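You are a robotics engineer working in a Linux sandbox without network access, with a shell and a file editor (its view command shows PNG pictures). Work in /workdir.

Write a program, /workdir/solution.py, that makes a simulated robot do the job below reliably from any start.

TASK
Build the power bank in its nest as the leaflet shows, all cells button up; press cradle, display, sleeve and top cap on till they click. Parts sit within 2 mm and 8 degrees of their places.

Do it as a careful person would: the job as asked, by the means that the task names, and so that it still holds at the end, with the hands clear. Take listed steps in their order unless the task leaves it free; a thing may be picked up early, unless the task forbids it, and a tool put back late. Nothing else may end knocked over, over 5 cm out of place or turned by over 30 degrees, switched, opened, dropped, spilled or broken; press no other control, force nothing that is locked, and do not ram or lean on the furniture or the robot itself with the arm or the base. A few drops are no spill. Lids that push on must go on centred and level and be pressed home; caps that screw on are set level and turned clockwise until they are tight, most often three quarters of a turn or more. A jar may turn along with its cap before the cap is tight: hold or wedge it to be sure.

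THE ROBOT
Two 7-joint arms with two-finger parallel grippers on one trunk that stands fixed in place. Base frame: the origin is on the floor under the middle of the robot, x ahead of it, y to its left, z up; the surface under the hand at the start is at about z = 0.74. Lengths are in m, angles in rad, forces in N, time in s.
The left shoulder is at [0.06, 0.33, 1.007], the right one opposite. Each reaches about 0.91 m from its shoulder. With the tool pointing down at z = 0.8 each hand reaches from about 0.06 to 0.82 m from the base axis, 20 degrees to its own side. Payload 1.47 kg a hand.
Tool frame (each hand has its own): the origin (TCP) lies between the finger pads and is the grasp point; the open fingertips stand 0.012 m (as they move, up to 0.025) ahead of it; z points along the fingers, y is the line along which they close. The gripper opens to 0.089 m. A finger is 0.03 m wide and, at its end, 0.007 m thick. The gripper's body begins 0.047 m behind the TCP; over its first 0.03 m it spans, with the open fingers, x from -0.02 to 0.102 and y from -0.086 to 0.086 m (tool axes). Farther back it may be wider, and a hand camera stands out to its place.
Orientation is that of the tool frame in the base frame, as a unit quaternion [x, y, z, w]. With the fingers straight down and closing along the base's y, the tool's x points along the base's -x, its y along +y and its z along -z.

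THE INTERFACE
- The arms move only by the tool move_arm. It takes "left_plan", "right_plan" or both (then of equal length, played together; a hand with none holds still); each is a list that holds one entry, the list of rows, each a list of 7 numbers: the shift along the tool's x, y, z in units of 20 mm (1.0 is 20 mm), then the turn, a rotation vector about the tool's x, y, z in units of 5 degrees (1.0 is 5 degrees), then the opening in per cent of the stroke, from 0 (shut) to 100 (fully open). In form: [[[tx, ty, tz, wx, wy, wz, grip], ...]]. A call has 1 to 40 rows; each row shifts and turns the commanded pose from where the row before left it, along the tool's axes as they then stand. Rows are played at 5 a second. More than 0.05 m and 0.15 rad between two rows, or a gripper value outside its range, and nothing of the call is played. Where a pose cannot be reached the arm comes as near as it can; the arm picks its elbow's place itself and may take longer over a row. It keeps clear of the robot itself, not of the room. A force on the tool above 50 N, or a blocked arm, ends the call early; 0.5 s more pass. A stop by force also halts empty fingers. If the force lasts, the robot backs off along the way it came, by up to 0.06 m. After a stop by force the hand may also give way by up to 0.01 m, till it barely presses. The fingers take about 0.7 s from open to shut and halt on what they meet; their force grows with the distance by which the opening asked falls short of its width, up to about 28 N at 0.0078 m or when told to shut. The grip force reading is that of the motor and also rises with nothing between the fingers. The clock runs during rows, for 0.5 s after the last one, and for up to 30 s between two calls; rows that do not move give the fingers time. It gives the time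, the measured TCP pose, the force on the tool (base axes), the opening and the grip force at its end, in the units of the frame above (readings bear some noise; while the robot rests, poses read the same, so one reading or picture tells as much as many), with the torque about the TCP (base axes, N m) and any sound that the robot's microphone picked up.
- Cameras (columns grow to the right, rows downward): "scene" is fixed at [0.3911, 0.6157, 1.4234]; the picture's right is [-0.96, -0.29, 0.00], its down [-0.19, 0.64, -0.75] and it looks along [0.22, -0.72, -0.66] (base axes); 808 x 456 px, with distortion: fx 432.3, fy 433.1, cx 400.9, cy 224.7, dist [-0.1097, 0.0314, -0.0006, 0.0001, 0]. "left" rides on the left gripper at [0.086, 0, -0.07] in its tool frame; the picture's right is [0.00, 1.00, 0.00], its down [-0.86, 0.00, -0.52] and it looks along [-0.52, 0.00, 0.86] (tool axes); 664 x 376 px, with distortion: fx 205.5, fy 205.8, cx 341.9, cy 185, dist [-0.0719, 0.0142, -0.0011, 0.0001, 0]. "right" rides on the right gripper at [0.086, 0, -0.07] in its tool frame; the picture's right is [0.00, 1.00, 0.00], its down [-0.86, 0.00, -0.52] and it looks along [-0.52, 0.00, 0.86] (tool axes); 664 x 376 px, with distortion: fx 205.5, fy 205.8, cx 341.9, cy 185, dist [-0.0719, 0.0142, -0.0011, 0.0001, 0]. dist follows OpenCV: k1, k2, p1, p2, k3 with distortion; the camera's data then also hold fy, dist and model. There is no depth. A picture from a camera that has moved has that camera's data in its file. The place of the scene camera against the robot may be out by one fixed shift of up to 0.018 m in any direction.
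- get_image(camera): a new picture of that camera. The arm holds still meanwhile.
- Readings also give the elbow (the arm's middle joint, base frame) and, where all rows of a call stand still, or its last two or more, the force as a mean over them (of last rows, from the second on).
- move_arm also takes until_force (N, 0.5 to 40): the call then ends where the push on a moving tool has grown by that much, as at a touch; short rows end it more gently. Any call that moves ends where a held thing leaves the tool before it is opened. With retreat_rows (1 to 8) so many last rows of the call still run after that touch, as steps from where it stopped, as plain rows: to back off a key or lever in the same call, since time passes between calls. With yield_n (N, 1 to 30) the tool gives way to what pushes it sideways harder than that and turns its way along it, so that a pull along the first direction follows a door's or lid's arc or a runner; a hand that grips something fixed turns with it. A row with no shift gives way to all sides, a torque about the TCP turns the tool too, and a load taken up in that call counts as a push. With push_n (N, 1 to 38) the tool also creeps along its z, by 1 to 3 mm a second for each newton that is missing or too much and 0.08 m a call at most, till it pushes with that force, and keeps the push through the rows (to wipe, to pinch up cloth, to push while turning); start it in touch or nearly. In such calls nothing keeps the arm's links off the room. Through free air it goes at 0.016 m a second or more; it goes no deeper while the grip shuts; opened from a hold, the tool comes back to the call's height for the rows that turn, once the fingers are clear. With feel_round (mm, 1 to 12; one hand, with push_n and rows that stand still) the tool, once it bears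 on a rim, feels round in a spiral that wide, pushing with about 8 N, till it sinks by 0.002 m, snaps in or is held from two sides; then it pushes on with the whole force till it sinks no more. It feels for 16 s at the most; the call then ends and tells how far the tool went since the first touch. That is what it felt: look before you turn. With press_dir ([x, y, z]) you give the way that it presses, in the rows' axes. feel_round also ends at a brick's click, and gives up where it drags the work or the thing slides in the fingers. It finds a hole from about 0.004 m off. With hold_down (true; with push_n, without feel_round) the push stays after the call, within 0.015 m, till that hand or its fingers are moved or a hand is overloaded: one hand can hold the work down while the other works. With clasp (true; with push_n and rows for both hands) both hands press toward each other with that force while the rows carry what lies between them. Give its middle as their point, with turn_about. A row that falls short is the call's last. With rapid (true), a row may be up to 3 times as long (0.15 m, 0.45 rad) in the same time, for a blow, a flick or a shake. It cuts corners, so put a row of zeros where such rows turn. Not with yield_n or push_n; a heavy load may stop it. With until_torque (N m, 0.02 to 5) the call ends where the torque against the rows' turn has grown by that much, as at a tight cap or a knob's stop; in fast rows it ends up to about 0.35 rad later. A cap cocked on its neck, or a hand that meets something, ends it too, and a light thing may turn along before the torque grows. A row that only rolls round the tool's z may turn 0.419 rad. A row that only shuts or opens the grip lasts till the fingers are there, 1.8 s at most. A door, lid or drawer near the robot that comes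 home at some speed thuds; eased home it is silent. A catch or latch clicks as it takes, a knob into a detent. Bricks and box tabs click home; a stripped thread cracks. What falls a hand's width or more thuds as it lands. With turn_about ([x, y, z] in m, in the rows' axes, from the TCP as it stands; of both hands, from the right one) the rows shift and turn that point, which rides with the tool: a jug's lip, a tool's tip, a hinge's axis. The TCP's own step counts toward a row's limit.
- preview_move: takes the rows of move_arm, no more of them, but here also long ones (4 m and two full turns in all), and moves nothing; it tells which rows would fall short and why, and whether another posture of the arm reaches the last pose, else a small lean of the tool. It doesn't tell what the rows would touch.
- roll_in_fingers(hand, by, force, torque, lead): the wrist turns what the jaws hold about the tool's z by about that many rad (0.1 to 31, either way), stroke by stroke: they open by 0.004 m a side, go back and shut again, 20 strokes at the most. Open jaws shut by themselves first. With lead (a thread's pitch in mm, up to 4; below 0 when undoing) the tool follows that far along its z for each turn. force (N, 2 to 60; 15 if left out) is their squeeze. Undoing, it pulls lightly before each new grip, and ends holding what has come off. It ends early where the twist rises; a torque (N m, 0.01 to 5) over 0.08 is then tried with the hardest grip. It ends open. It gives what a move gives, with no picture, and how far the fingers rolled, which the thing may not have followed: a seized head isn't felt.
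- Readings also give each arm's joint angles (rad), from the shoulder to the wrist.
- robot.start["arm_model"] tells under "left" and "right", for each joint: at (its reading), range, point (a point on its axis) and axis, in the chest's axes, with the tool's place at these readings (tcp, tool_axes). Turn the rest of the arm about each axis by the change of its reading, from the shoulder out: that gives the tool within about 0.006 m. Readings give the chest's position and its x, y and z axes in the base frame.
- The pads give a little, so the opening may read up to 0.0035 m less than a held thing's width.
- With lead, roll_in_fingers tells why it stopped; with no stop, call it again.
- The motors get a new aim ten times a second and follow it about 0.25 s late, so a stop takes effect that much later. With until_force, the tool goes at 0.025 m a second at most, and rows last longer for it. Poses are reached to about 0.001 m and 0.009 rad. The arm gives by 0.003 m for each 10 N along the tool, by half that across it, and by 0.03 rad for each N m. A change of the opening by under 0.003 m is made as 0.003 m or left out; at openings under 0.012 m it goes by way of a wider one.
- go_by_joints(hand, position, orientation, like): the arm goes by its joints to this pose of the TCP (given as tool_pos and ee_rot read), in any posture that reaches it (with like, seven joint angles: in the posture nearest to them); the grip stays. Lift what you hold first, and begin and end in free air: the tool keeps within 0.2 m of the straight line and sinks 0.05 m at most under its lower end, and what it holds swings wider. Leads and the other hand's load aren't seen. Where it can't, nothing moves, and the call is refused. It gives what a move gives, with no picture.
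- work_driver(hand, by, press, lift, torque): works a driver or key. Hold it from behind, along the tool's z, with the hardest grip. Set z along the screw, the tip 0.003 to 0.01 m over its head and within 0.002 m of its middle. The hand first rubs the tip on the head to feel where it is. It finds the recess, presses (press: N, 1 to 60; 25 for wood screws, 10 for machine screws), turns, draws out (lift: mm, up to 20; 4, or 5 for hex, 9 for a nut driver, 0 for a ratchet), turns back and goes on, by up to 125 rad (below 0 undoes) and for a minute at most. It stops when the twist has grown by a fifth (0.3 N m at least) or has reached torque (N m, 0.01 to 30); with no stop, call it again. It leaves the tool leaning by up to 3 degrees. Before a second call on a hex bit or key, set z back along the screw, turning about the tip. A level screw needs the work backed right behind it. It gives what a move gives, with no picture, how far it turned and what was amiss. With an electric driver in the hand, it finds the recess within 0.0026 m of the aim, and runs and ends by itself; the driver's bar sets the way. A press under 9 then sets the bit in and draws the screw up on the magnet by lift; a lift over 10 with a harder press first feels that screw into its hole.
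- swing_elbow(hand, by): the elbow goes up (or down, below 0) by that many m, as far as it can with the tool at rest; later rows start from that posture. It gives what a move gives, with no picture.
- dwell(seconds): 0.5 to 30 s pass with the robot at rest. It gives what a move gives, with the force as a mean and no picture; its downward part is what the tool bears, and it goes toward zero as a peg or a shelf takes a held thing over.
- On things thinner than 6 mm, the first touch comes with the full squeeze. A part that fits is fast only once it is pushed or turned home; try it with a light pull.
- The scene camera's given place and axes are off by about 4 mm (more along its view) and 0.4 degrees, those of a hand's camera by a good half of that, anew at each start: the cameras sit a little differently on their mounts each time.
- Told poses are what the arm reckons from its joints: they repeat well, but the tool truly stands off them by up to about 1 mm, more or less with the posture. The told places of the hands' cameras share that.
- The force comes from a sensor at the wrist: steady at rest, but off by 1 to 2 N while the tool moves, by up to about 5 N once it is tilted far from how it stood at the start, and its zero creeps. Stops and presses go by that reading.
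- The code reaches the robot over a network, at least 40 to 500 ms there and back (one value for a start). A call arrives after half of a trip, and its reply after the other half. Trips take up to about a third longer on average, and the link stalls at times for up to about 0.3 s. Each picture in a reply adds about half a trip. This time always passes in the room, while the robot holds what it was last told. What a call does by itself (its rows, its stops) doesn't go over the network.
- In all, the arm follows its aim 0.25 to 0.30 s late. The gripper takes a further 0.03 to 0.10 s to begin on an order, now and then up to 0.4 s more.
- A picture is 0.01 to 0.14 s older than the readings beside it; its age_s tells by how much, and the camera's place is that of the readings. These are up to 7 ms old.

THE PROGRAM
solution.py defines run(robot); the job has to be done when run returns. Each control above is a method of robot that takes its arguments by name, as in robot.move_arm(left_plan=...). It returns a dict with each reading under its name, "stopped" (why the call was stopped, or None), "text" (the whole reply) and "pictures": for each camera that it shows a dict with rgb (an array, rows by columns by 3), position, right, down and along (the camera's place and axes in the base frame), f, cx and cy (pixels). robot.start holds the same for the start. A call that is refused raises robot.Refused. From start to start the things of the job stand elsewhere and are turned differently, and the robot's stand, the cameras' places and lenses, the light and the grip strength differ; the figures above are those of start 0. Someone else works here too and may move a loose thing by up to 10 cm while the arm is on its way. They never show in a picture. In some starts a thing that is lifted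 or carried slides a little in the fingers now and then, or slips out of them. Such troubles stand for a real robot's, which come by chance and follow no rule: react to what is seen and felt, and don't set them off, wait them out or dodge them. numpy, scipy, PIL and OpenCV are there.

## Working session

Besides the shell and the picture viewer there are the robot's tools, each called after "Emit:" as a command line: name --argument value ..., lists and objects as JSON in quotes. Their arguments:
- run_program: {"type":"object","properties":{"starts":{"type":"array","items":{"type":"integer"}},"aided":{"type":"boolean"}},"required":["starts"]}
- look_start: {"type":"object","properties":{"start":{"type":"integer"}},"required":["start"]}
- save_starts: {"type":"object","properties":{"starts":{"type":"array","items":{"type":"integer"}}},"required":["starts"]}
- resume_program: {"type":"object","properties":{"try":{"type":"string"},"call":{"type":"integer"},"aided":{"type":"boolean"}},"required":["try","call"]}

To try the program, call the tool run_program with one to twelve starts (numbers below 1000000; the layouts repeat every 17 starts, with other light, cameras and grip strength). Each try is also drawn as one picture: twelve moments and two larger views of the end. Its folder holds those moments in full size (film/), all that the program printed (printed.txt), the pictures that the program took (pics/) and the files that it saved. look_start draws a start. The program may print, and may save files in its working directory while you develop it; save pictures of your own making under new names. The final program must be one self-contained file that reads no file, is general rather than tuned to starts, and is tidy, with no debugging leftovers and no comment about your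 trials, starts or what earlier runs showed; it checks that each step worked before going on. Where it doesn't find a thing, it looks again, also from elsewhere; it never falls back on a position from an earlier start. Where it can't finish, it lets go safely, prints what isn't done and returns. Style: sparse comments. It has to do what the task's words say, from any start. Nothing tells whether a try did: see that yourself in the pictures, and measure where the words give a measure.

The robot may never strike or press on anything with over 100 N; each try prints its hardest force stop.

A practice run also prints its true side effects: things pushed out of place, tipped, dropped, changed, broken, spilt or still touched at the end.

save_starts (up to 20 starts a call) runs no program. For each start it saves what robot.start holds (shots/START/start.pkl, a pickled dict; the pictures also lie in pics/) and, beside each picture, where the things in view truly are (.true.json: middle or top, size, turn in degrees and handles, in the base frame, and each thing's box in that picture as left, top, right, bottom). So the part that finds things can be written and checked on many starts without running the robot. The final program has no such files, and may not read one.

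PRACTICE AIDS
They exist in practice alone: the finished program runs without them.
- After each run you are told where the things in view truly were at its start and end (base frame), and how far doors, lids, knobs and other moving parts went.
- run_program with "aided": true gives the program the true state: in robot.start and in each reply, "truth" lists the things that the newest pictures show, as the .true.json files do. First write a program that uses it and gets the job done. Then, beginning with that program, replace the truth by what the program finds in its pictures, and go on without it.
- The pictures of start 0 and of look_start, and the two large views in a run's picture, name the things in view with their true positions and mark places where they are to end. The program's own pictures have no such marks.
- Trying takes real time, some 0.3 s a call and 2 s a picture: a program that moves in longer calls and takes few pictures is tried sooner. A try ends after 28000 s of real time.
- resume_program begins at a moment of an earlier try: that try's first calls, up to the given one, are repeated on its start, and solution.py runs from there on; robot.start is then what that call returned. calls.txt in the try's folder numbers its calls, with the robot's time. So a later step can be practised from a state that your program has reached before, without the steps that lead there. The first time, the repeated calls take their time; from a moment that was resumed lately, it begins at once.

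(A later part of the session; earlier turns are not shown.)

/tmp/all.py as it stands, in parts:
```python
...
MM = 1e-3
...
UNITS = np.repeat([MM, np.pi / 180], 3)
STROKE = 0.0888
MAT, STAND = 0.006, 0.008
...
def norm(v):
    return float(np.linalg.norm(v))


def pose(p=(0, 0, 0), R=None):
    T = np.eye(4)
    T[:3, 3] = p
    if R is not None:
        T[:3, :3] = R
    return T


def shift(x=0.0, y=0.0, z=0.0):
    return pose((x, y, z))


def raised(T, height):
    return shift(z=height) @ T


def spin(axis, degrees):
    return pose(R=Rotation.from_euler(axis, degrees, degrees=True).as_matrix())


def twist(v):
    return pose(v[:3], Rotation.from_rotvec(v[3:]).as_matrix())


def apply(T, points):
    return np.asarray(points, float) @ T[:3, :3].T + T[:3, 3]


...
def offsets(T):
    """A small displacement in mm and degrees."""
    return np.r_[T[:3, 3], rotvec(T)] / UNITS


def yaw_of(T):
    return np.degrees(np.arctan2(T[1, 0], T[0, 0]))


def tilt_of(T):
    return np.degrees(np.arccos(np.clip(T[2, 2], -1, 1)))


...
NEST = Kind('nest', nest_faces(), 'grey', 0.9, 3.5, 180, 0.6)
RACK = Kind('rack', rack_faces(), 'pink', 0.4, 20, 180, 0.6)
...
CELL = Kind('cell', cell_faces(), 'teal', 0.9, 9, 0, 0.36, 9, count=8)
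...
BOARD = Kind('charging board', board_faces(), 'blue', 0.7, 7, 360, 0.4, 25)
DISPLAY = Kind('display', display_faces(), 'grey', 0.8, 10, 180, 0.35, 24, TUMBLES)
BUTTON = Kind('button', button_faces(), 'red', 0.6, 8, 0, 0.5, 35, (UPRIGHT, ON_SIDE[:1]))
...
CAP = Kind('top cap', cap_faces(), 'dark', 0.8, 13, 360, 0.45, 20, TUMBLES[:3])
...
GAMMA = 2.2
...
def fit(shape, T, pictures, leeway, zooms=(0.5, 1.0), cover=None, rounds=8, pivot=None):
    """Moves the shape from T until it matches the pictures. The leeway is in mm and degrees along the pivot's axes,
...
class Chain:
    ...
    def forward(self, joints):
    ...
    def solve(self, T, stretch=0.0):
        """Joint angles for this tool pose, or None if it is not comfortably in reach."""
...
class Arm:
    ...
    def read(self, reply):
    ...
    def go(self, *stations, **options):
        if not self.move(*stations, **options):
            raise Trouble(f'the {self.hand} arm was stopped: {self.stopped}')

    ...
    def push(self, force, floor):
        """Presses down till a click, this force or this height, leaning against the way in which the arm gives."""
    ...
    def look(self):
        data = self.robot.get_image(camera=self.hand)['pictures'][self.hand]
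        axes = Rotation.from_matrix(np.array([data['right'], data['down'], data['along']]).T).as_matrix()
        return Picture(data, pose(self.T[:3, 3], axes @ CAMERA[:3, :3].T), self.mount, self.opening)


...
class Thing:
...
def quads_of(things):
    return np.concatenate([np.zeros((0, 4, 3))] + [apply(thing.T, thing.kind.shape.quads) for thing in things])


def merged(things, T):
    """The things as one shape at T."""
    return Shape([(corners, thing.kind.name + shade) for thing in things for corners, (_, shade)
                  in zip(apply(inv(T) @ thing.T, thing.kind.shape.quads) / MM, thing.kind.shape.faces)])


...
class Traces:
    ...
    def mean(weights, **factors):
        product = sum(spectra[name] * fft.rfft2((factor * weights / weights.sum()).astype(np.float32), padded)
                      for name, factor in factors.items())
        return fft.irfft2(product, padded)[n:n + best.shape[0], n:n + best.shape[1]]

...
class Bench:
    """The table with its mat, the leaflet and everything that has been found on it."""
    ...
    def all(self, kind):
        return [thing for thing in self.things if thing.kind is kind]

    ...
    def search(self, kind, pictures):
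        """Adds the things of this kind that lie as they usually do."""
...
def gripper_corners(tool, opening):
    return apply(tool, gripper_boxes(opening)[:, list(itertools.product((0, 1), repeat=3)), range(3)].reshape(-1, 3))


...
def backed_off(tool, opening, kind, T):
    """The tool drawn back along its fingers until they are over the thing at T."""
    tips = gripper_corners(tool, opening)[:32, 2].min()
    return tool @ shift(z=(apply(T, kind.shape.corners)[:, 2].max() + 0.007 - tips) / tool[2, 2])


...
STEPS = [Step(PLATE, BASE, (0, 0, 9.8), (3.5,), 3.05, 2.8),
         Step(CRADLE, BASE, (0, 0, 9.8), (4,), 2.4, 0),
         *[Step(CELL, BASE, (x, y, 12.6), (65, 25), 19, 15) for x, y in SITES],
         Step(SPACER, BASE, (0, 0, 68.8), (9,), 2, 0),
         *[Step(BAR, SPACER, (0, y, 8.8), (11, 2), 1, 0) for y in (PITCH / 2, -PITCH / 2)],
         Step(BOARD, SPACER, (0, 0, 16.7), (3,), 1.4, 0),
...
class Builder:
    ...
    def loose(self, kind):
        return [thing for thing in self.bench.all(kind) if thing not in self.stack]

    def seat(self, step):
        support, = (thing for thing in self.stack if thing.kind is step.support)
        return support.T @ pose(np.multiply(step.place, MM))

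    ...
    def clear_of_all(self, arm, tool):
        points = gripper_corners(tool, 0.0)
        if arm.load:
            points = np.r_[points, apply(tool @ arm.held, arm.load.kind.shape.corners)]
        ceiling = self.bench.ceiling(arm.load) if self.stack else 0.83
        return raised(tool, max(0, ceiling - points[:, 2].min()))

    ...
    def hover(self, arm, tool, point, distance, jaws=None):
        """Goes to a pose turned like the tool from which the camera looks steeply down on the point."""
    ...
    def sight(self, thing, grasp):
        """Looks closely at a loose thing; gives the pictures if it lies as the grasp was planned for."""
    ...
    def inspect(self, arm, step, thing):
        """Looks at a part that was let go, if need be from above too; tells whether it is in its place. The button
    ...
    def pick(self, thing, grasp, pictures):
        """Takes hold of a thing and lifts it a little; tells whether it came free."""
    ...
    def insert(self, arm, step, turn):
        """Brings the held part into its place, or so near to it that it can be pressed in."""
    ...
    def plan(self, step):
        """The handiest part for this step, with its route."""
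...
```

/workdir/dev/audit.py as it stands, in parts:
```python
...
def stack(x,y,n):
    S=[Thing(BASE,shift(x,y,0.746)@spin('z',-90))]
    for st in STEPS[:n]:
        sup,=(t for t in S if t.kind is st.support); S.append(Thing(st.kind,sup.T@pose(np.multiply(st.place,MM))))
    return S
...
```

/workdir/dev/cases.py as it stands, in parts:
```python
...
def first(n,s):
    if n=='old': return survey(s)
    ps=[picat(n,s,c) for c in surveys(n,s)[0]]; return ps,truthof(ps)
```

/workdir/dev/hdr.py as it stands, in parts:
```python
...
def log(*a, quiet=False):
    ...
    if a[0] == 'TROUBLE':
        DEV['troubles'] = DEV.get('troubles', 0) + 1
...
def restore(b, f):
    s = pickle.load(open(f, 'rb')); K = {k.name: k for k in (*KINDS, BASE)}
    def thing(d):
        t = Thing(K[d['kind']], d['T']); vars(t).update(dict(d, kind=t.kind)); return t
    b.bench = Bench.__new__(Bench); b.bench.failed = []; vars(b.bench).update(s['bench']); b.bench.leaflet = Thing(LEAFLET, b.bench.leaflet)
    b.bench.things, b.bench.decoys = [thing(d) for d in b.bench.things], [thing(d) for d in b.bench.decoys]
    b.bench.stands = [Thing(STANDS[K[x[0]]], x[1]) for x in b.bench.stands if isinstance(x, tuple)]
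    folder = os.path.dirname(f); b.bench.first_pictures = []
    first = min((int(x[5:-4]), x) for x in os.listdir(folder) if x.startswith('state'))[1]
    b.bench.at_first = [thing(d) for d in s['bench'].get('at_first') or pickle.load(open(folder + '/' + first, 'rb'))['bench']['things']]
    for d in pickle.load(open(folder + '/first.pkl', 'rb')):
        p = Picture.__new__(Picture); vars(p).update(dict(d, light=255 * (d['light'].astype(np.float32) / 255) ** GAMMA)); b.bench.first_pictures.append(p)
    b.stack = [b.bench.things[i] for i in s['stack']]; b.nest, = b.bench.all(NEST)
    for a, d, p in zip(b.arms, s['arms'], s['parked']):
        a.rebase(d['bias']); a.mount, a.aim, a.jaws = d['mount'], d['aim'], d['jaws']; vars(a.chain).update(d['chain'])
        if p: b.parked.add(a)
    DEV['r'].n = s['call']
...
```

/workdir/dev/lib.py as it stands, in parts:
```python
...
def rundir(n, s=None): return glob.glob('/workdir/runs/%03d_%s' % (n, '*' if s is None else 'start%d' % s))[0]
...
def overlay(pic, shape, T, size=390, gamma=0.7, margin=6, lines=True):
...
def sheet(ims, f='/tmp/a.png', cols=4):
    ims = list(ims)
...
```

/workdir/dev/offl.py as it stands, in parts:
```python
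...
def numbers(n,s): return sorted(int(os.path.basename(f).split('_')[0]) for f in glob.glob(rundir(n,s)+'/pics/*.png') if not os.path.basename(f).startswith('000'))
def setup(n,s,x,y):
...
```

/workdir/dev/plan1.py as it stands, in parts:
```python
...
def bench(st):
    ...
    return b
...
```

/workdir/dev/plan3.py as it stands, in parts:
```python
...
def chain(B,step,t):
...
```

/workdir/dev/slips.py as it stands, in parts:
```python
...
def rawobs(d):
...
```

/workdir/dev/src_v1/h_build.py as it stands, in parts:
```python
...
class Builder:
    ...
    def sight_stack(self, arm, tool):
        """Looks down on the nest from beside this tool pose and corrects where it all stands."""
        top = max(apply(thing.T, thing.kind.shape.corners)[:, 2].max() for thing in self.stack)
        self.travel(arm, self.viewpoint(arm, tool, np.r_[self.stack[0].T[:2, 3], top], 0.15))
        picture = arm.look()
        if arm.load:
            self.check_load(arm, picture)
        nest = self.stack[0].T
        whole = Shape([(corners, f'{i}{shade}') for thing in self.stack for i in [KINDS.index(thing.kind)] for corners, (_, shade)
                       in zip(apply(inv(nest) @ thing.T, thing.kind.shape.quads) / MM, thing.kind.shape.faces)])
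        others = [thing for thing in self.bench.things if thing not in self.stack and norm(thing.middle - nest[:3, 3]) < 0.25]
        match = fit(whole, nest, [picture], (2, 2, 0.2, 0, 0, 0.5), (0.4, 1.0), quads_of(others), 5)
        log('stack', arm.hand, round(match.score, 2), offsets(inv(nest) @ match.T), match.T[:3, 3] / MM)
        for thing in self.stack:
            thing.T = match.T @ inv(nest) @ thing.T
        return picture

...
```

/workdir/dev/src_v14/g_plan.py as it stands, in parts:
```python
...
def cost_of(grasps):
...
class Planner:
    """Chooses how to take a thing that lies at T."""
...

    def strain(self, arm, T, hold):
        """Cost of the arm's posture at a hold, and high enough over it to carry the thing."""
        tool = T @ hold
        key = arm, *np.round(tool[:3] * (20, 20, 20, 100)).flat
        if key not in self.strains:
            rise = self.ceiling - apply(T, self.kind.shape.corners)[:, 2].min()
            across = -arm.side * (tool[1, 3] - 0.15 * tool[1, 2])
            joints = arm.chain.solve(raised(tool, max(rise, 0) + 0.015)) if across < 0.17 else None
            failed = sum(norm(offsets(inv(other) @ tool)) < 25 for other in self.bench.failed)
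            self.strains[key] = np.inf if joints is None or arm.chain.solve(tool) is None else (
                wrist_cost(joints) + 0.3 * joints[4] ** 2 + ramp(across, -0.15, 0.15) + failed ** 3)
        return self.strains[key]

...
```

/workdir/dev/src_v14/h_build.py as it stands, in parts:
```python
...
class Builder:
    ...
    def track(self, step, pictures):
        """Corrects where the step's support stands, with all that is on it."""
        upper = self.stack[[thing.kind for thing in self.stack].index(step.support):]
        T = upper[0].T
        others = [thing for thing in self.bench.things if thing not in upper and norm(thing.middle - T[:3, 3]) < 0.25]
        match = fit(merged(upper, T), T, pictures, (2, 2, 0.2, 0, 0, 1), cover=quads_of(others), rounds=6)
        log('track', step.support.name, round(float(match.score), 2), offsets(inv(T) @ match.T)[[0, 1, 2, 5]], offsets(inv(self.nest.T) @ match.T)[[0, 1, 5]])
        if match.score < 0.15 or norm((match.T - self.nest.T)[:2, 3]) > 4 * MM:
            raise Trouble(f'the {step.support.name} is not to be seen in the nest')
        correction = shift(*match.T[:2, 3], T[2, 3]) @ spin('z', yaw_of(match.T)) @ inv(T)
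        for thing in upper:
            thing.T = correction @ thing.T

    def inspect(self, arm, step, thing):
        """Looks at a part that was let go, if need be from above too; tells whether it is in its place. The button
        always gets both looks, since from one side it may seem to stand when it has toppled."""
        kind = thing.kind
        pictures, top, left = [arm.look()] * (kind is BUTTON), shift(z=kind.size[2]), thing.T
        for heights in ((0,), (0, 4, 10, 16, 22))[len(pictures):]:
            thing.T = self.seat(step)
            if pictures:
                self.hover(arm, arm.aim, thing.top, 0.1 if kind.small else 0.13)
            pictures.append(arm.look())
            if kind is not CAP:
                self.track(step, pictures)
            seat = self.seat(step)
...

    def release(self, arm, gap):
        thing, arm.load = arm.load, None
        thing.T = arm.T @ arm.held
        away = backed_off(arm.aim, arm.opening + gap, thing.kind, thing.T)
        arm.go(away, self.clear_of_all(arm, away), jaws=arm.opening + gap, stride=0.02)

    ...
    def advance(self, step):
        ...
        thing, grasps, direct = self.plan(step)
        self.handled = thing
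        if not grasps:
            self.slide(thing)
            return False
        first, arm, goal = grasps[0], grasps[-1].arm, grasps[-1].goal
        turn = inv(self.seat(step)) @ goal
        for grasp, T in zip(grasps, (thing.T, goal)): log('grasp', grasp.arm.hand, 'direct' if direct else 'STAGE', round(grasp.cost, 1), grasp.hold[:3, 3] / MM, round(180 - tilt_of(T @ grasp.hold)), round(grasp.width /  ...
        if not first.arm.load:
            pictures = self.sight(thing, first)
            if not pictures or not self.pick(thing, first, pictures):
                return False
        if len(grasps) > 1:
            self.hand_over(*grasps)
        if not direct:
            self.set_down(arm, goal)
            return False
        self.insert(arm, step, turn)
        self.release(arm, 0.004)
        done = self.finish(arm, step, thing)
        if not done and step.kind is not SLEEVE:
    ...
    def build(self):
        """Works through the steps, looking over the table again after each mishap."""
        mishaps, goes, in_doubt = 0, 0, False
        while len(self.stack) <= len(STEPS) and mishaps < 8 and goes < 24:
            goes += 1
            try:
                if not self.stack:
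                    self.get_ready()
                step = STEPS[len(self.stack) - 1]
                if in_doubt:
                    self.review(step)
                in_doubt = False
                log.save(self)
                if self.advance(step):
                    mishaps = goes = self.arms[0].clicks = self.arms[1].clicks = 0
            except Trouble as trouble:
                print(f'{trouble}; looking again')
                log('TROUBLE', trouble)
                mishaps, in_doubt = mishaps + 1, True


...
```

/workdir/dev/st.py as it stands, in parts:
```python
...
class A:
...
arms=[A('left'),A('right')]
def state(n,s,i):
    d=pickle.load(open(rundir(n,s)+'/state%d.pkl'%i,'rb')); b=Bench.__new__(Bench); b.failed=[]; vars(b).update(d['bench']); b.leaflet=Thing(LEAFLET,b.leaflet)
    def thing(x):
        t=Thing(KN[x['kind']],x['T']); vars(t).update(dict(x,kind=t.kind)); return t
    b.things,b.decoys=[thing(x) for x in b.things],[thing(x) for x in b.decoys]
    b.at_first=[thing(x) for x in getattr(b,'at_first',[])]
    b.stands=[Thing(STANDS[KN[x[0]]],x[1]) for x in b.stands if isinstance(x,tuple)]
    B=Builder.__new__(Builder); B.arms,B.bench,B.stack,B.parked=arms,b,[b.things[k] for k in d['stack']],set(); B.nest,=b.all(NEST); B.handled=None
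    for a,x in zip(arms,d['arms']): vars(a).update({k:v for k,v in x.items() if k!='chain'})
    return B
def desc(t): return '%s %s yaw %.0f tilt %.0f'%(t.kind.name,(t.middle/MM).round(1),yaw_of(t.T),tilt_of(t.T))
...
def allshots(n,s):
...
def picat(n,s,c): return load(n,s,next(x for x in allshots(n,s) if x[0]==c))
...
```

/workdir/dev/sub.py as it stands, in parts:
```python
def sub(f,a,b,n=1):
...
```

```bash
cd /workdir; cat > /tmp/t4.py <<'E'
import sys; sys.path.insert(0,'/workdir/dev')
from st import *
import multiprocessing
def one(d):
  try:
    n,s=map(int,re.findall(r'(\d+)_start(\d+)',d)[0])
    txt=open(d+'/dev.txt').read().split('\n')
    i=[k for k,l in enumerate(txt) if '== STEP 17' in l]
    if not i or not os.path.exists(d+'/quiet.txt') or 'calibrate' not in open(d+'/quiet.txt').read(): return
    seg=txt[i[-1]:]; c0=int(seg[0].split()[0])
    tr=[int(l.split()[0]) for l in seg if ' track spacer' in l]; ins=[int(l.split()[0]) for l in seg if 'inspect top cap' in l]
    if not tr or not ins or not any('snap' in l for l in seg): return
    B14=state(n,s,int(next(l for l in txt if '== STEP 14' in l).split()[0])); rel=offsets(inv(B14.stack[11].T@shift(z=.0167))@B14.stack[14].T)
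    B=state(n,s,c0); sh=allshots(n,s); hand=next(x[1] for x in sh if x[0]==tr[0]); bias=B.arms[hand=='right'].bias
    def get(c):
        p=picat(n,s,c); p.tool=pose(bias)@p.tool; p.frame=pose(bias)@p.frame; p.hand=p.hand+bias; return p
    O=rawobs(d); truthT=[o['T'] for o in O if o['call']==ins[-1] and o['kind']=='top cap'][-1]
    cap=[o['T'] for o in O if o['call']==tr[0] and o['kind']=='top cap'][0]
    p=get(tr[0]); upper=B.stack[11:]; T=upper[0].T; cover=quads_of([Thing(CAP,cap)])
    out=[]
    def err(Ts): return offsets(inv(truthT)@Ts)[[0,1,5]]
    out.append(err(fit(merged(upper,T),T,[p],(2,2,.2,0,0,1),cover=cover,rounds=6).T))
    for k in (1,.5,0):
        C=T@shift(z=.0167)@twist(k*rel*UNITS)@inv(upper[3].T)
        nom=[Thing(t.kind,C@t.T) if t.kind in (BOARD,DISPLAY,BUTTON) else t for t in upper]
        out.append(err(fit(merged(nom,T),T,[p],(2,2,.2,0,0,1),cover=cover,rounds=6).T))
    out.append(rel[[0,1,5]])
    return n,s,hand,np.array(out)
  except Exception as e: pass
if __name__=='__main__':
    R=[r for r in multiprocessing.Pool(2).map(one,sorted(glob.glob('/workdir/runs/0[456]*')),1) if r]
    A=np.array([r[3] for r in R]); np.set_printoptions(precision=2); print(len(R),'mean',*A.mean(0)); print('rms',*np.sqrt((A**2).mean(0))); print('max',*np.abs(A).max(0))
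E
time python3 /tmp/t4.py
cat > /tmp/t5.py <<'E'
import sys; sys.path.insert(0,'/workdir/dev')
from offl import *
B,get=setup(60,162,.57,-.035)
N=[k for k in numbers(60,162) if 440<k<600]
for no in N:
    p=get(no,.02); v=apply(inv(p.frame),np.array([.57,-.035,.83]))
    if norm(v)>.2 or v[2]<.7*norm(v) or norm(p.frame[:2,3]-(.57,-.035))>.1: continue
    S=B.stack; o=[]
    for up in (S[11:14],S[11:15],S[14:15]):
        m=fit(merged(up,up[0].T),up[0].T,[p],(2,2,.2,0,0,1),rounds=6); o.append('%.2f %s'%(m.score,offsets(inv(up[0].T)@m.T)[[0,1,5]].round(1)))
    print(no,p.side,round(yaw_of(p.tool)),round(180-tilt_of(p.tool)),*o,sep=' | ')
E
python3 /tmp/t5.py
```

```text
35 mean [-0.13  0.35 -0.11] [-0.41  0.25  0.02] [-0.16  0.24 -0.  ] [ 0.18  0.26 -0.05] [ 0.66  0.12 -0.26]
rms [0.55 0.59 0.4 ] [0.74 0.58 0.4 ] [0.61 0.58 0.36] [0.68 0.6  0.34] [0.69 0.28 0.4 ]
max [1.41 1.46 1.15] [1.69 1.69 1.01] [1.51 1.45 1.05] [1.73 1.43 1.04] [0.99 0.8  1.35]
442 | left | -90 | 1 | 0.39 [-0.8  0.5 -0. ] | 0.37 [-0.8  0.4  0.4] | 0.29 [ 0.6 -1.2 -0.4]
445 | left | -89 | 1 | 0.38 [-0.6  0.7  0. ] | 0.50 [-0.5  0.8  0.3] | 0.39 [-0.4  1.   0.5]
446 | left | -89 | 1 | 0.38 [-0.7  0.7  0. ] | 0.50 [-0.5  0.8  0.2] | 0.39 [-0.5  1.   0.4]
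463 | left | -90 | 10 | 0.31 [-0.5  0.9  0.1] | 0.48 [-0.6  0.8  0.6] | 0.40 [-0.6  0.8  0.5]
465 | left | -90 | 10 | 0.49 [-0.6  0.8 -0.3] | 0.54 [-0.6  0.9 -0. ] | 0.43 [-0.8  1.3  0.2]
485 | right | 91 | 0 | 0.30 [-0.1  0.3  0.2] | 0.44 [0.  0.9 0.3] | 0.37 [0.1 0.8 0.2]
487 | right | 90 | 0 | 0.34 [-0.5  0.3  0.1] | 0.50 [-0.   0.7  0.1] | 0.46 [-0.   0.7  0.2]
490 | right | 90 | 0 | 0.33 [-0.8 -0.1  0. ] | 0.46 [-0.2 -0.1 -0. ] | 0.42 [-0.2 -0.1 -0.1]
492 | right | 90 | 0 | 0.32 [ 0.3 -0.   0.2] | 0.40 [0.5 0.2 0. ] | 0.33 [ 1.   0.1 -0.2]
565 | left | -89 | 0 | 0.34 [0.9 0.9 0.1] | 0.38 [ 0.6  0.3 -0. ] | 0.43 [-0.4 -0.3 -0.2]
567 | left | -89 | 1 | 0.34 [-0.1 -0.2  0.1] | 0.39 [-0.1  0.2  0.2] | 0.25 [1.1 1.2 0.2]
574 | left | -88 | 1 | 0.35 [1.3 1.5 0.5] | 0.39 [1.1 0.8 0.2] | 0.43 [ 0.3  0.2 -0. ]
576 | left | -88 | 1 | 0.36 [0.5 0.  0.3] | 0.42 [0.4 0.3 0.2] | 0.25 [1.  1.  0.1]
584 | left | -88 | 1 | 0.36 [1.  1.5 0.6] | 0.38 [0.7 0.9 0.4] | 0.41 [-0.3  0.1  0.4]
586 | left | -87 | 1 | 0.36 [0.1 0.  0.2] | 0.41 [0.1 0.1 0.3] | 0.26 [1.2 0.6 0.2]
real	0m16.101s
user	0m28.714s
sys	0m2.145s
```

```bash
cd /workdir; cat > /tmp/t6.py <<'E'
import sys; sys.path.insert(0,'/workdir/dev')
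from offl import *
B,get=setup(60,162,.57,-.035); S=B.stack
ims=[]
for no,up,w in ((565,S[11:17],.0467),(574,S[11:17],.0467),(584,S[11:17],.0467),(615,S[11:],.0467),(623,S[11:],.0467)):
    p=get(no,w); T=up[0].T; sh=merged(up,T)
    for dx,yaw in ((0,0),(1,1),(2,1.8),(2.5,2),(-2,-1)):
        m=fit(sh,shift(dx*MM)@T@spin('z',yaw),[p],(2,2,.2,0,0,1),rounds=6); print(no,dx,'%.3f'%m.score,six(m.T)[[0,1,5]],end=' | ')
    print()
    ims.append(overlay(p,sh,T,lines=False))
for no in (567,576,586): ims.append(overlay(get(no),sh,T,lines=False))
sheet(ims)
E
python3 /tmp/t6.py; sed -n 500,556p runs/060_start162/calls.txt | awk '{printf "%s %s %s; ", $1,$2,substr($4,1,3)}'
```

```text
565 0 0.425 [570.36 -33.61 -90.31] | 565 1 0.413 [570.43 -33.81 -89.66] | 565 2 0.414 [570.38 -33.64 -89.38] | 565 2.5 0.406 [570.47 -33.88 -89.18] | 565 -2 0.422 [570.35 -33.71 -90.61] | 
574 0 0.437 [571.01 -34.2  -90.09] | 574 1 0.435 [570.99 -34.3  -89.65] | 574 2 0.421 [571.1  -34.44 -89.26] | 574 2.5 0.422 [571.08 -34.39 -89.26] | 574 -2 0.437 [570.97 -34.29 -90.34] | 
584 0 0.421 [571.06 -34.23 -89.86] | 584 1 0.418 [571.07 -34.32 -89.45] | 584 2 0.411 [571.16 -34.34 -89.12] | 584 2.5 0.409 [571.22 -34.31 -89.  ] | 584 -2 0.418 [571.03 -34.28 -90.05] | 
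615 0 0.461 [570.72 -34.69 -90.14] | 615 1 0.460 [570.75 -34.71 -90.05] | 615 2 0.460 [570.76 -34.7  -89.97] | 615 2.5 0.459 [570.76 -34.68 -89.95] | 615 -2 0.282 [568.16 -33.15 -91.15] | 
623 0 0.464 [570.24 -34.69 -90.13] | 623 1 0.469 [570.25 -34.69 -90.06] | 623 2 0.469 [570.29 -34.68 -89.96] | 623 2.5 0.468 [570.29 -34.69 -89.94] | 623 -2 0.286 [567.8  -33.33 -90.94] | 
500 826.4 go_; 501 827.2 mov; 502 827.3 get; 503 830.0 mov; 504 832.8 go_; 505 834.4 mov; 506 834.4 get; 507 835.8 mov; 508 835.9 get; 509 839.3 mov; 510 840.5 mov; 511 842.9 mov; 512 843.0 get; 513 844.4 mov; 514 850.3 go_; 515 851.1 mov; 516 854.2 go_; 517 855.1 mov; 518 855.2 get; 519 858.8 mov; 520 858.8 get; 521 862.4 mov; 522 879.6 mov; 523 880.8 mov; 524 881.8 mov; 525 882.9 go_; 526 883.7 mov; 527 883.8 get; 528 887.1 mov; 529 887.2 get; 530 890.7 mov; 531 907.9 mov; 532 909.1 mov; 533 910.1 mov; 534 911.1 go_; 535 911.9 mov; 536 912.0 get; 537 915.1 mov; 538 915.2 get; 539 921.1 mov; 540 931.5 mov; 541 932.4 mov; 542 933.1 mov; 543 934.0 mov; 544 934.8 mov; 545 935.6 mov; 546 936.6 mov; 547 938.6 mov; 548 941.3 go_; 549 942.1 mov; 550 944.2 go_; 551 945.9 mov; 552 946.0 get; 553 947.4 mov; 554 947.5 get; 555 950.1 mov; 556 950.2 get; 
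```

View /tmp/a.png

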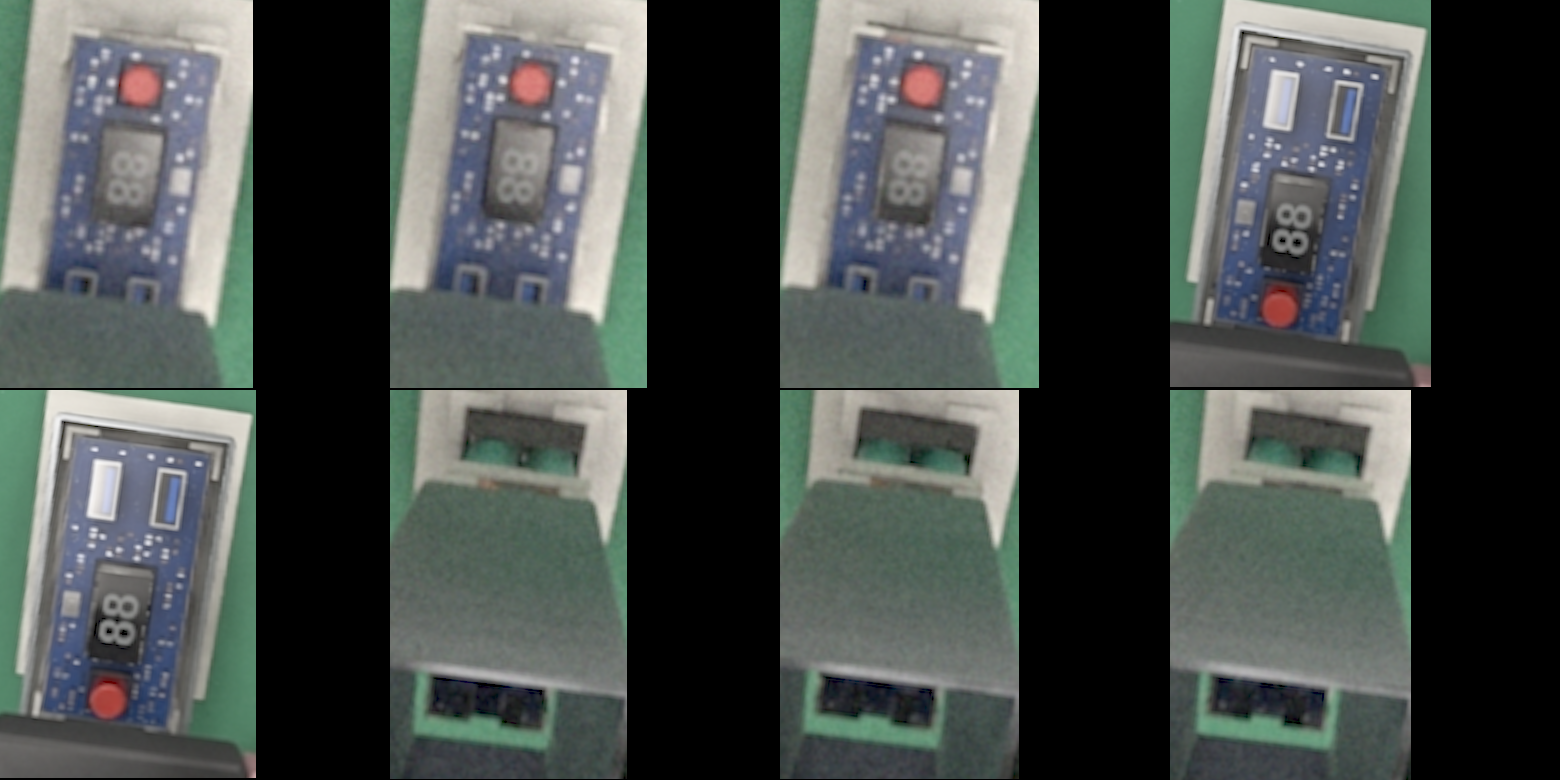

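```bash
cd /workdir; cat dev/sub.py; sed -n 1,75p src/f_find.py; grep -n "class Bench" -A42 src/f_find.py; grep -n "failed" src/*.py
```

```text
def sub(f,a,b,n=1):
    f='/workdir/'+f if '/' in f else __import__('glob').glob('/workdir/src/'+f+'_*.py')[0]
    s=open(f).read(); assert a in s,(f,a); open(f,'w').write(s.replace(a,b,n))
def between(f,a,b,new):
    f='/workdir/'+f if '/' in f else __import__('glob').glob('/workdir/src/'+f+'_*.py')[0]
    s=open(f).read(); i=s.index(a); j=s.index(b,i) if b else len(s); open(f,'w').write(s[:i]+new+s[j:])


# ---------------------------------------------------------------- finding things

GRID = 2 * MM
AREA = np.dstack(np.meshgrid(np.arange(0.2, 0.88, GRID), np.arange(-0.56, 0.56, GRID)))
RAYS = np.dstack([*np.meshgrid(np.arange(-450, 450), np.arange(-250, 250)), np.full((500, 900), 200)]) / 800


def ramp(value, zero, one):
    return np.clip((value - zero) / (one - zero), 0, 1)


def tones(colours):
    """How much each pixel looks like the named materials; the colours are balanced on the green mat."""
    total = colours.clip(0).sum(-1) + 0.03
    r, g, b = np.moveaxis((colours.clip(0) + 0.01) / total[..., None], -1, 0)
    glow, grey = np.log(total), ramp(np.maximum(np.maximum(r, g), b), 0.48, 0.41)
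    return dict(mat=ramp(g, 0.45, 0.5), teal=ramp((b - r) / g, 0.34, 0.42) * ramp(g - b, 0.05, 0.12),
                red=ramp(r - g, 0.2, 0.4) * ramp(b, 0.27, 0.22), warm=ramp(r - b, 0.08, 0.2) * ramp(g - b, 0.02, 0.07),
                pink=ramp(r - g, 0.08, 0.16) * ramp(b - g, -0.02, 0.02), blue=ramp(b, 0.42, 0.5), grey=grey,
                pale=grey * ramp(glow, 0.6, 1.2), dark=grey * ramp(glow, 0.6, 0.1),
                black=ramp(g, 0.5, 0.44) * ramp(glow, -0.8, -1.4), dim=ramp(glow, -0.4, -0.8), glow=glow, green=4 * g,
                olive=ramp(r - b, 0.01, 0.04) * ramp(g - r, -0.01, 0.02))


class Thing:
    def __init__(self, kind, T):
        self.kind, self.T, self.lost, self.stuck, self.score = kind, T, False, 0, 0.0

    @property
    def middle(self):
        return apply(self.T, self.kind.shape.middle)

    @property
    def top(self):
        return np.r_[self.middle[:2], apply(self.T, self.kind.shape.corners)[:, 2].max()]

    def turn_over(self):
        self.T = self.kind.turned(self.T, spin('y', 180))

    def take_after(self, poses):
        """A thing that looks the same on its head is taken to have kept the end up that it had in the first pose."""
        if self.kind in (BUTTON, SLEEVE) and self.T[:3, 2] @ (UP / 2 + sum(T[:3, 2] for T in poses[:1])) < 0:
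            self.turn_over()


@functools.cache
def dots(kind):
    """Points spread over a kind's faces."""
    points = []
    for a, b, c, d in kind.shape.quads:
        u, v = (np.linspace(0, 1, min(int(norm(side) / (1.5 * MM)) + 2, 90)) for side in (b - a, d - a))
        u, v = u[:, None, None], v[:, None]
        points.append(((1 - v) * (a + u * (b - a)) + v * (d + u * (c - d))).reshape(-1, 3))
    points = np.concatenate(points)
    points = points[np.argsort(-np.abs(points - kind.shape.middle).sum(1))]
    return points[np.unique(np.round(points / (3.5 * MM)), axis=0, return_index=True)[1]]


def dots_of(things):
    return np.concatenate([np.zeros((0, 3))] + [apply(thing.T, dots(thing.kind)) for thing in things])


def quads_of(things):
    return np.concatenate([np.zeros((0, 4, 3))] + [apply(thing.T, thing.kind.shape.quads) for thing in things])


def merged(things, T):
    """The things as one shape at T."""
    return Shape([(corners, thing.kind.name + shade) for thing in things for corners, (_, shade)
                  in zip(apply(inv(T) @ thing.T, thing.kind.shape.quads) / MM, thing.kind.shape.faces)])


def balanced(picture):
248:class Bench:
249-    """The table with its mat, the leaflet and everything that has been found on it."""
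250-
251-    def __init__(self, pictures):
252-        self.table, self.things, self.stands, self.decoys, self.failed = 0.74, [], [], [], []
253-        self.first_pictures, self.at_first = pictures, []
254-        views = [View(picture, []) for picture in pictures]
255-        green = slice_through(views, self.table + MAT)['mat'] > 0.5
256-        outlines, _ = cv2.findContours(cv2.morphologyEx(green.astype(np.uint8), cv2.MORPH_CLOSE, np.ones((5, 5))),
257-                                       cv2.RETR_EXTERNAL, cv2.CHAIN_APPROX_NONE)
258-        rim = AREA[0, 0] + max(outlines, key=cv2.contourArea)[:, 0] * GRID
259-        middle = (rim.min(0) + rim.max(0)) / 2
260-        self.mat = np.array([[self.commonest(rim[side * (rim[:, i] - middle[i]) > 0, i]) for i in (0, 1)]
261-                             for side in (-1, 1)])
262-        self.leaflet = self.find_leaflet(slice_through(views, self.table))
263-
264-    @staticmethod
265-    def commonest(values):
266-        return values[np.argmax((np.abs(values - values[:, None]) < GRID / 2).sum(1))]
267-
268-    def find_leaflet(self, layers):
269-        """The leaflet's foot is the long step from dull to bright behind the mat."""
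270-        glow, green = layers['glow'], layers['mat']
271-        step = (np.roll(glow, -1, 1) - np.roll(glow, 1, 1)).clip(-0.4, 0.4) * (1 - np.roll(green, 2, 1))
272-        step[np.abs(AREA[..., 0] - self.mat[1, 0] - 0.03) > 0.05] = 0
273-        best = (-1, None)
274-        for yaw in np.arange(-10, 10.1, 0.5):
275-            line = np.zeros((211, 41), np.float32)
276-            line[np.arange(211), np.round(20 - (np.arange(211) - 105) * np.tan(np.radians(yaw))).astype(int)] = 1
277-            score = cv2.filter2D(step, -1, line, borderType=cv2.BORDER_CONSTANT)
278-            if score.max() > best[0]:
279-                best = score.max(), shift(*AREA.reshape(-1, 2)[score.argmax()], self.table) @ spin('z', yaw)
280-        return Thing(LEAFLET, best[1])
281-
282-    def ground(self, xy, soft=1e-6, margin=0.0):
283-        inside = np.minimum(xy - self.mat[0], self.mat[1] - xy).min(-1) + margin
284-        return self.table + MAT * ramp(inside, -soft, soft)
285-
286-    def grounded(self, kind, T):
287-        """T made level and put on the ground, or on a stand."""
288-        middle = apply(T, kind.shape.middle)
289-        level = levelled(pose(middle, T[:3, :3]), 60) @ pose(-kind.shape.middle)
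290-        gap = apply(level, kind.shape.corners)[:, 2].min() - self.ground(middle[:2])
src/f_find.py:252:        self.table, self.things, self.stands, self.decoys, self.failed = 0.74, [], [], [], []
src/g_plan.py:148:            failed = sum(norm(offsets(inv(other) @ tool)) < 25 for other in self.bench.failed)
src/g_plan.py:150:                wrist_cost(joints) + 0.3 * joints[4] ** 2 + ramp(across, -0.15, 0.15) + failed ** 3)
src/h_build.py:371:            self.bench.failed.append(tool)
```

```bash
cd /workdir; cat runs/0[3456]*/printed.txt | grep -v "built" | sed -E 's/; looking again//; s/[0-9.]+/N/g' | cut -c1-110 | sort | uniq -c | sort -rn | head -50; grep -l "arm was stopped\|out of reach\|refused" runs/0[3456]*/printed.txt
```

```text
     38 the cell slipped out of the fingers
     21 the spacer is not to be seen in the nest
     17 the contact bar slipped out of the fingers
     16 the contact plate was missed
     13 the cradle does not go in
     11 the cell cannot be taken hold of
     11 not done: contact plate, cradle, cell, cell, cell, cell, cell, cell, cell, cell, spacer, contact bar, contact 
      9 the contact plate slipped out of the fingers
      9 the button cannot be taken hold of
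      9 stopped: RuntimeError('enough')
      8 the top cap is not home
      8 the left arm was stopped: a pose is out of reach
      8 the display slipped out of the fingers
      8 TESTDROP charging board [N N N]
      7 the display is not home
      7 the contact plate cannot be taken hold of
      7 TESTDROP display [N N N]
      7 TESTDROP contact bar [N N N]
      6 the sleeve slipped out of the fingers
      6 the display cannot be taken hold of
      6 the charging board is not to be seen
      5 the spacer has moved
      5 the sleeve was missed
      5 the cradle is not home
      5 the contact bar was missed
      5 the button slipped out of the fingers
      5 TESTDROP contact plate [N N N]
      4 the cradle is not to be seen in the nest
      4 the contact plate does not go in
      4 the cell was missed
      4 the cell is not to be seen in its place
      4 the button was missed
      4 not done: cradle, cell, cell, cell, cell, cell, cell, cell, cell, spacer, contact bar, contact bar, charging b
      4 TESTFLIP cradle [ N -N  N]
      4 TESTDROP top cap [N  N N]
      4 TESTDROP spacer [N N N]
      4 TESTDROP spacer [N  N N]
      4 TESTDROP cradle [N  N N]
      3 the top cap slipped out of the fingers
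      3 the right arm was stopped: stopped (right hand): the arm was blocked; the commanded pose is now the measured o
      3 the cradle was missed
      3 the cradle slipped out of the fingers
      3 the button has moved
      3 not done: top cap
      3 not done: cell, spacer, contact bar, contact bar, charging board, display, button, sleeve, top cap
      3 not done: button, sleeve, top cap
      3 TESTFLIP charging board [N N N]
      3 TESTDROP sleeve [N -N N]
      3 TESTDROP sleeve [ N -N  N]
      3 TESTDROP cradle [N N N]
runs/032_start75/printed.txt
runs/049_start82/printed.txt
runs/061_start162/printed.txt
```

```bash
cd /workdir; cat > /tmp/e1.py <<'E'
import sys; sys.path.insert(0,'/workdir/dev')
from sub import *
sub('h','''        """Corrects where the step's support stands, with all that is on it."""''','''        """Corrects where the stack stands, by the step's support and all that is on it."""''')
sub('h','''        for thing in upper:
            thing.T = correction @ thing.T''','''        for thing in self.stack:
            thing.T = correction @ thing.T''')
sub('h','''        pictures, top, left = [arm.look()] * (kind is BUTTON), shift(z=kind.size[2]), thing.T''','''        pictures, top, left = [arm.look()] if kind is BUTTON else [], shift(z=kind.size[2]), thing.T''')
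sub('h','''            self.bench.failed.append(tool)
''','')
sub('h','''        if not first.arm.load:
            pictures = self.sight(thing, first)
            if not pictures or not self.pick(thing, first, pictures):
                return False
''','''        if not first.arm.load and not self.fetch(thing, first):
            return False
''')
sub('h','''    def release(self, arm, gap):''','''    def fetch(self, thing, grasp):
        """Looks at a thing and picks it up; a grasp that goes wrong is less readily chosen again."""
        try:
            pictures = self.sight(thing, grasp)
            return pictures and self.pick(thing, grasp, pictures)
        except Trouble:
            self.bench.failed.append(thing.T @ grasp.hold)
            raise

    def release(self, arm, gap):''')
sub('g','''            failed = sum(norm(offsets(inv(other) @ tool)) < 25 for other in self.bench.failed)
            self.strains[key] = np.inf if joints is None or arm.chain.solve(tool) is None else (
''','''            failed = sum(norm(offsets(inv(other) @ tool)) < 25 for other in self.bench.failed)
            self.strains[key] = np.inf if joints is None or not self.reaches(arm, T, tool) else (
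''')
sub('g','''    def strain(self, arm, T, hold):''','''    def reaches(self, arm, T, tool):
        """Whether the arm reaches the tool's pose at the thing, and the pose from which it comes down to it."""
        away = backed_off(tool, STROKE, self.kind, T) if tool[2, 2] < -0.4 else tool
        above = raised(away, max(0, self.ceiling - gripper_corners(away, 0.0)[:, 2].min()))
        return arm.chain.solve(tool) is not None and arm.chain.solve(above, 0.01) is not None

    def strain(self, arm, T, hold):''')
E
python3 /tmp/e1.py; grep -n "def tip_ahead" -A5 src/*.py
cat > /tmp/t7.py <<'E'
import sys; sys.path.insert(0,'/workdir/dev')
from st import *
B=state(61,162,263); st=STEPS[9]
t0=time.time(); thing,g,direct=B.plan(st); print(desc(thing),direct,time.time()-t0)
for x in g: print(x.arm.hand,round(x.cost,1),six(thing.T@x.hold),round(180-tilt_of(thing.T@x.hold)), six(x.goal))
E
python3 /tmp/t7.py; ls dev/plan*.py dev/cases.py; head -30 dev/cases.py
```

```text
src/a_core.py:99:def tip_ahead(opening):
src/a_core.py-100-    """How far the fingertips stand ahead of the TCP."""
src/a_core.py-101-    return np.sqrt(0.055 ** 2 - (0.0355 - (STROKE - opening) / 2) ** 2) - 0.030
cell [526.9  63.6 755.9] yaw -164 tilt 90 False 2.2971060276031494
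left 13.6 [ 549.73   70.14  776.4    18.87 -133.92    7.82] 45 [569.83  83.83 746.85   0.     0.    60.  ]
dev/cases.py
dev/plan1.py
dev/plan2.py
dev/plan3.py
import sys; sys.path.insert(0,'/workdir/dev')
from st import *
def initial():
    out=[('old',s) for s in range(17)]
    for d in sorted(glob.glob('/workdir/runs/*/quiet.txt')):
        n,s=map(int,re.findall(r'(\d+)_start(\d+)',d)[0])
        if s not in [x[1] for x in out if x[0]!='old'] and surveys(n,s) and surveys(n,s)[0][0]<12: out.append((n,s))
    return out
def first(n,s):
    if n=='old': return survey(s)
    ps=[picat(n,s,c) for c in surveys(n,s)[0]]; return ps,truthof(ps)
```

```bash
cd /workdir; sed -i 's/away = backed_off(tool, STROKE, self.kind, T) if/away = backed_off(tool, 0.0, self.kind, T) if/' src/g_plan.py; cat >> /tmp/t7.py <<'E'
x=g[0]; P=Planner(B.bench,B.arms,thing); tool=thing.T@x.hold
away=backed_off(tool,x.opening,CELL,thing.T); B.stack=B.stack; ab=B.clear_of_all(x.arm,away); print(six(away),six(ab),P.ceiling,[x.arm.chain.solve(ab,s) for s in (0,.01,.015)])
E
python3 /tmp/t7.py
```

```text
cell [526.9  63.6 755.9] yaw -164 tilt 90 False 2.3128135204315186
left 13.6 [ 544.32   68.58  776.43   18.87 -133.92    7.82] 45 [569.83  83.83 746.85   0.     0.    60.  ]
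[ 566.7    75.02  799.72   18.87 -133.92    7.82] [ 566.7    75.02  872.17   18.87 -133.92    7.82] 0.844754846270413 [None, None, None]
```

```bash
cd /workdir; cat >> /tmp/t7.py <<'E'
for s in (0,.005,.01,.015):
    for d in range(0,40):
        j=x.arm.chain.solve(shift(-d*MM*.96,-d*MM*.28)@ab,s)
        if j is not None: print(s,d,j.round(2),norm(x.arm.chain.forward(j)[1][5]-x.arm.chain.shoulder)); break
E
python3 /tmp/t7.py
```

```text
cell [526.9  63.6 755.9] yaw -164 tilt 90 False 2.373901844024658
left 13.6 [ 544.32   68.58  776.43   18.87 -133.92    7.82] 45 [569.83  83.83 746.85   0.     0.    60.  ]
[ 566.7    75.02  799.72   18.87 -133.92    7.82] [ 566.7    75.02  872.17   18.87 -133.92    7.82] 0.844754846270413 [None, None, None]
0 13 [ 0.29  1.08  0.    0.74  0.43  1.99 -2.53] 0.6393665536829639
0.005 7 [ 0.28  1.14  0.    0.64  0.43  2.03 -2.52] 0.6443226609616749
0.01 1 [ 0.27  1.27  0.    0.4   0.45  2.13 -2.48] 0.6487916080520765
0.015 1 [ 0.27  1.27  0.    0.4   0.45  2.13 -2.48] 0.6487916080520765
```

```bash
cd /workdir; sed -i 's/arm.chain.solve(above, 0.01) is not None/arm.chain.solve(above, 0.005) is not None/' src/g_plan.py; sed -i '/^for s in (0,.005/,$d' /tmp/t7.py; python3 /tmp/t7.py; cat > /tmp/t8.py <<'E'
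import sys; sys.path.insert(0,'/workdir/dev')
from st import *
import multiprocessing
new=Planner.reaches
def one(f):
    n,s,c=map(int,re.findall(r'(\d+)_start(\d+)/state(\d+)',f)[0]); out=[]
    for r in (lambda self,arm,T,tool: arm.chain.solve(tool) is not None, new):
        Planner.reaches=r; B=state(n,s,c); st=STEPS[len(B.stack)-1]
        try: t,g,d=B.plan(st); out.append((round(cost_of(g),1),d,len(g),[round(180-tilt_of(t.T@x.hold)) for x in g[:1]],[x.arm.hand[0] for x in g]))
        except Trouble as e: out.append((np.inf,str(e)))
    return n,s,c,desc(t) if out[0][0]<np.inf else st.kind.name,out
if __name__=='__main__':
    fs=sorted(glob.glob('/workdir/runs/059*/state*.pkl')+glob.glob('/workdir/runs/053*/state*.pkl'))
    R=multiprocessing.Pool(2).map(one,fs,4); print(len(R),sum(r[4][0]!=r[4][1] for r in R))
    for r in R:
        if r[4][0]!=r[4][1]: print(*r)
E
time python3 /tmp/t8.py
```

```text
cell [526.9  63.6 755.9] yaw -164 tilt 90 False 2.2028675079345703
left 15.7 [ 533.45   65.46  776.43   18.87 -133.92    7.82] 45 [ 469.83   13.83  746.85   -0.     -0.   -120.  ]
[ 555.83   71.89  799.72   18.87 -133.92    7.82] [ 555.83   71.89  872.17   18.87 -133.92    7.82] 0.844754846270413 [None, array([ 0.288,  1.09 ,  0.   ,  0.718,  0.43 ,  1.997, -2.531]), array([ 0.288,  1.09 ,  0.   ,  0.718,  0.43 ,  1.997, -2.531])]
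Still running in the background as job /tmp/bash_jobs.1000/fab73352b2ab (pid 10351).
```

```bash
cd /workdir; cat > dev/mkstate.py <<'E'
"""state file for a clean run at the cap step: mkstate.py run start nestx nesty call capdx(mm) hand"""
import sys; sys.path.insert(0,'/workdir/dev')
from offl import *
n,s=int(sys.argv[1]),int(sys.argv[2]); x,y=float(sys.argv[3]),float(sys.argv[4]); call=int(sys.argv[5])
B,get=setup(n,s,x,y); ps=[get(k) for k in numbers(n,s)[:8]]
b=Bench(ps); b.search(NEST,ps); b.search(RACK,ps); b.table=B.nest.T[2,3]-MAT
rack=b.all(RACK); cap=Thing(CAP,shift(float(sys.argv[6])*MM,0,1.5*MM)@B.seat(STEPS[-1]))
b.things=[B.nest,*rack,*B.stack,cap]; b.at_first=[Thing(t.kind,t.T) for t in b.things]; ts=b.things; d=lambda t: dict(vars(t), kind=t.kind.name)
D=rundir(n,s)
pickle.dump([dict(vars(p), light=np.round(255 * (p.light / 255) ** (1 / GAMMA)).astype(np.uint8)) for p in ps], open(D+'/first.pkl', 'wb'))
pickle.dump(dict(call=call, bench={k: v.T if k == 'leaflet' else [] if k in ('first_pictures','stands') else [d(t) for t in v] if k in ('things', 'decoys', 'at_first') else v for k, v in vars(b).items()}, stack=[ts.index(t) for t in B.stack],
    arms=[dict(bias=B.arms[h].bias, mount=B.arms[h].mount, aim=np.eye(4), jaws=0.0, chain={}) for h in ('left','right')], parked=[h!=sys.argv[7] for h in ('left','right')]), open(D+'/state%d.pkl' % call, 'wb'))
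print([desc(t) for t in ts[:3]],desc(cap),b.mat)
E
python3 dev/mkstate.py 60 162 .57 -.035 585 3.3 right; cat > dev/exp16.py <<'E'
_i16 = Builder.__init__
def _init16(self, robot):
    _i16(self, robot)
    for a in self.arms: a.aim, a.sure, a.jaws = a.T.copy(), False, a.opening
    log('RESUMED', robot.start['text'][-400:].replace('\n', ' | '))
Builder.__init__ = _init16
def _build16(self):
    arm = self.arms[1]; arm.jaws = 0.0; cap, = self.loose(CAP)
    log('at', arm.T[:3, 3] / MM, arm.force)
    arm.push(38, arm.T[2, 3] - 4.5 * MM)
    log('back', arm.T[:3, 3] / MM, arm.force, arm.clicks)
    arm.go(raised(arm.aim, 0.03)); log('up', arm.clicks)
    self.hover(arm, arm.aim, cap.top, 0.13); log('hover', arm.clicks)
    self.inspect(arm, STEPS[-1], cap); log('clicks', arm.clicks)
Builder.build = _build16
E
cat /tmp/bash_jobs.1000/fab73352b2ab/stdout
```

```text
['nest [570.3 -33.6 753.8] yaw -90 tilt 0', 'rack [ 673.1 -196.5  756.1] yaw 90 tilt 0', 'base [570.3 -33.6 755.5] yaw -90 tilt 0'] top cap [573.6 -33.6 843.3] yaw -90 tilt 0 [[ 0.442 -0.372]
 [ 0.738  0.304]]
cell [526.9  63.6 755.9] yaw -164 tilt 90 False 2.2028675079345703
left 15.7 [ 533.45   65.46  776.43   18.87 -133.92    7.82] 45 [ 469.83   13.83  746.85   -0.     -0.   -120.  ]
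[ 555.83   71.89  799.72   18.87 -133.92    7.82] [ 555.83   71.89  872.17   18.87 -133.92    7.82] 0.844754846270413 [None, array([ 0.288,  1.09 ,  0.   ,  0.718,  0.43 ,  1.997, -2.531]), array([ 0.288,  1.09 ,  0.   ,  0.718,  0.43 ,  1.997, -2.531])]
```

```bash
cd /workdir; cat /tmp/bash_jobs.1000/fab73352b2ab/stdout | tail -n +4; ps aux --sort=-%cpu | head -5 | cut -c1-150; ls /workdir/runs/059*/state*.pkl /workdir/runs/053*/state*.pkl | wc -l
```

```text
USER       PID %CPU %MEM    VSZ   RSS TTY      STAT START   TIME COMMAND
root         1  0.4  0.3  66692 14536 ?        S<Ll Jan01   3:10 /process_api --firecracker-init --addr 0.0.0.0:2024 --max-ws-buffer-size 32768 --bloc
547
```

```bash
cd /workdir; cat /tmp/bash_jobs.1000/fab73352b2ab/stdout | tail -n +4 | cut -c1-200; ps aux --sort=-%cpu | head -3 | cut -c1-100
```

```text
USER       PID %CPU %MEM    VSZ   RSS TTY      STAT START   TIME COMMAND
```

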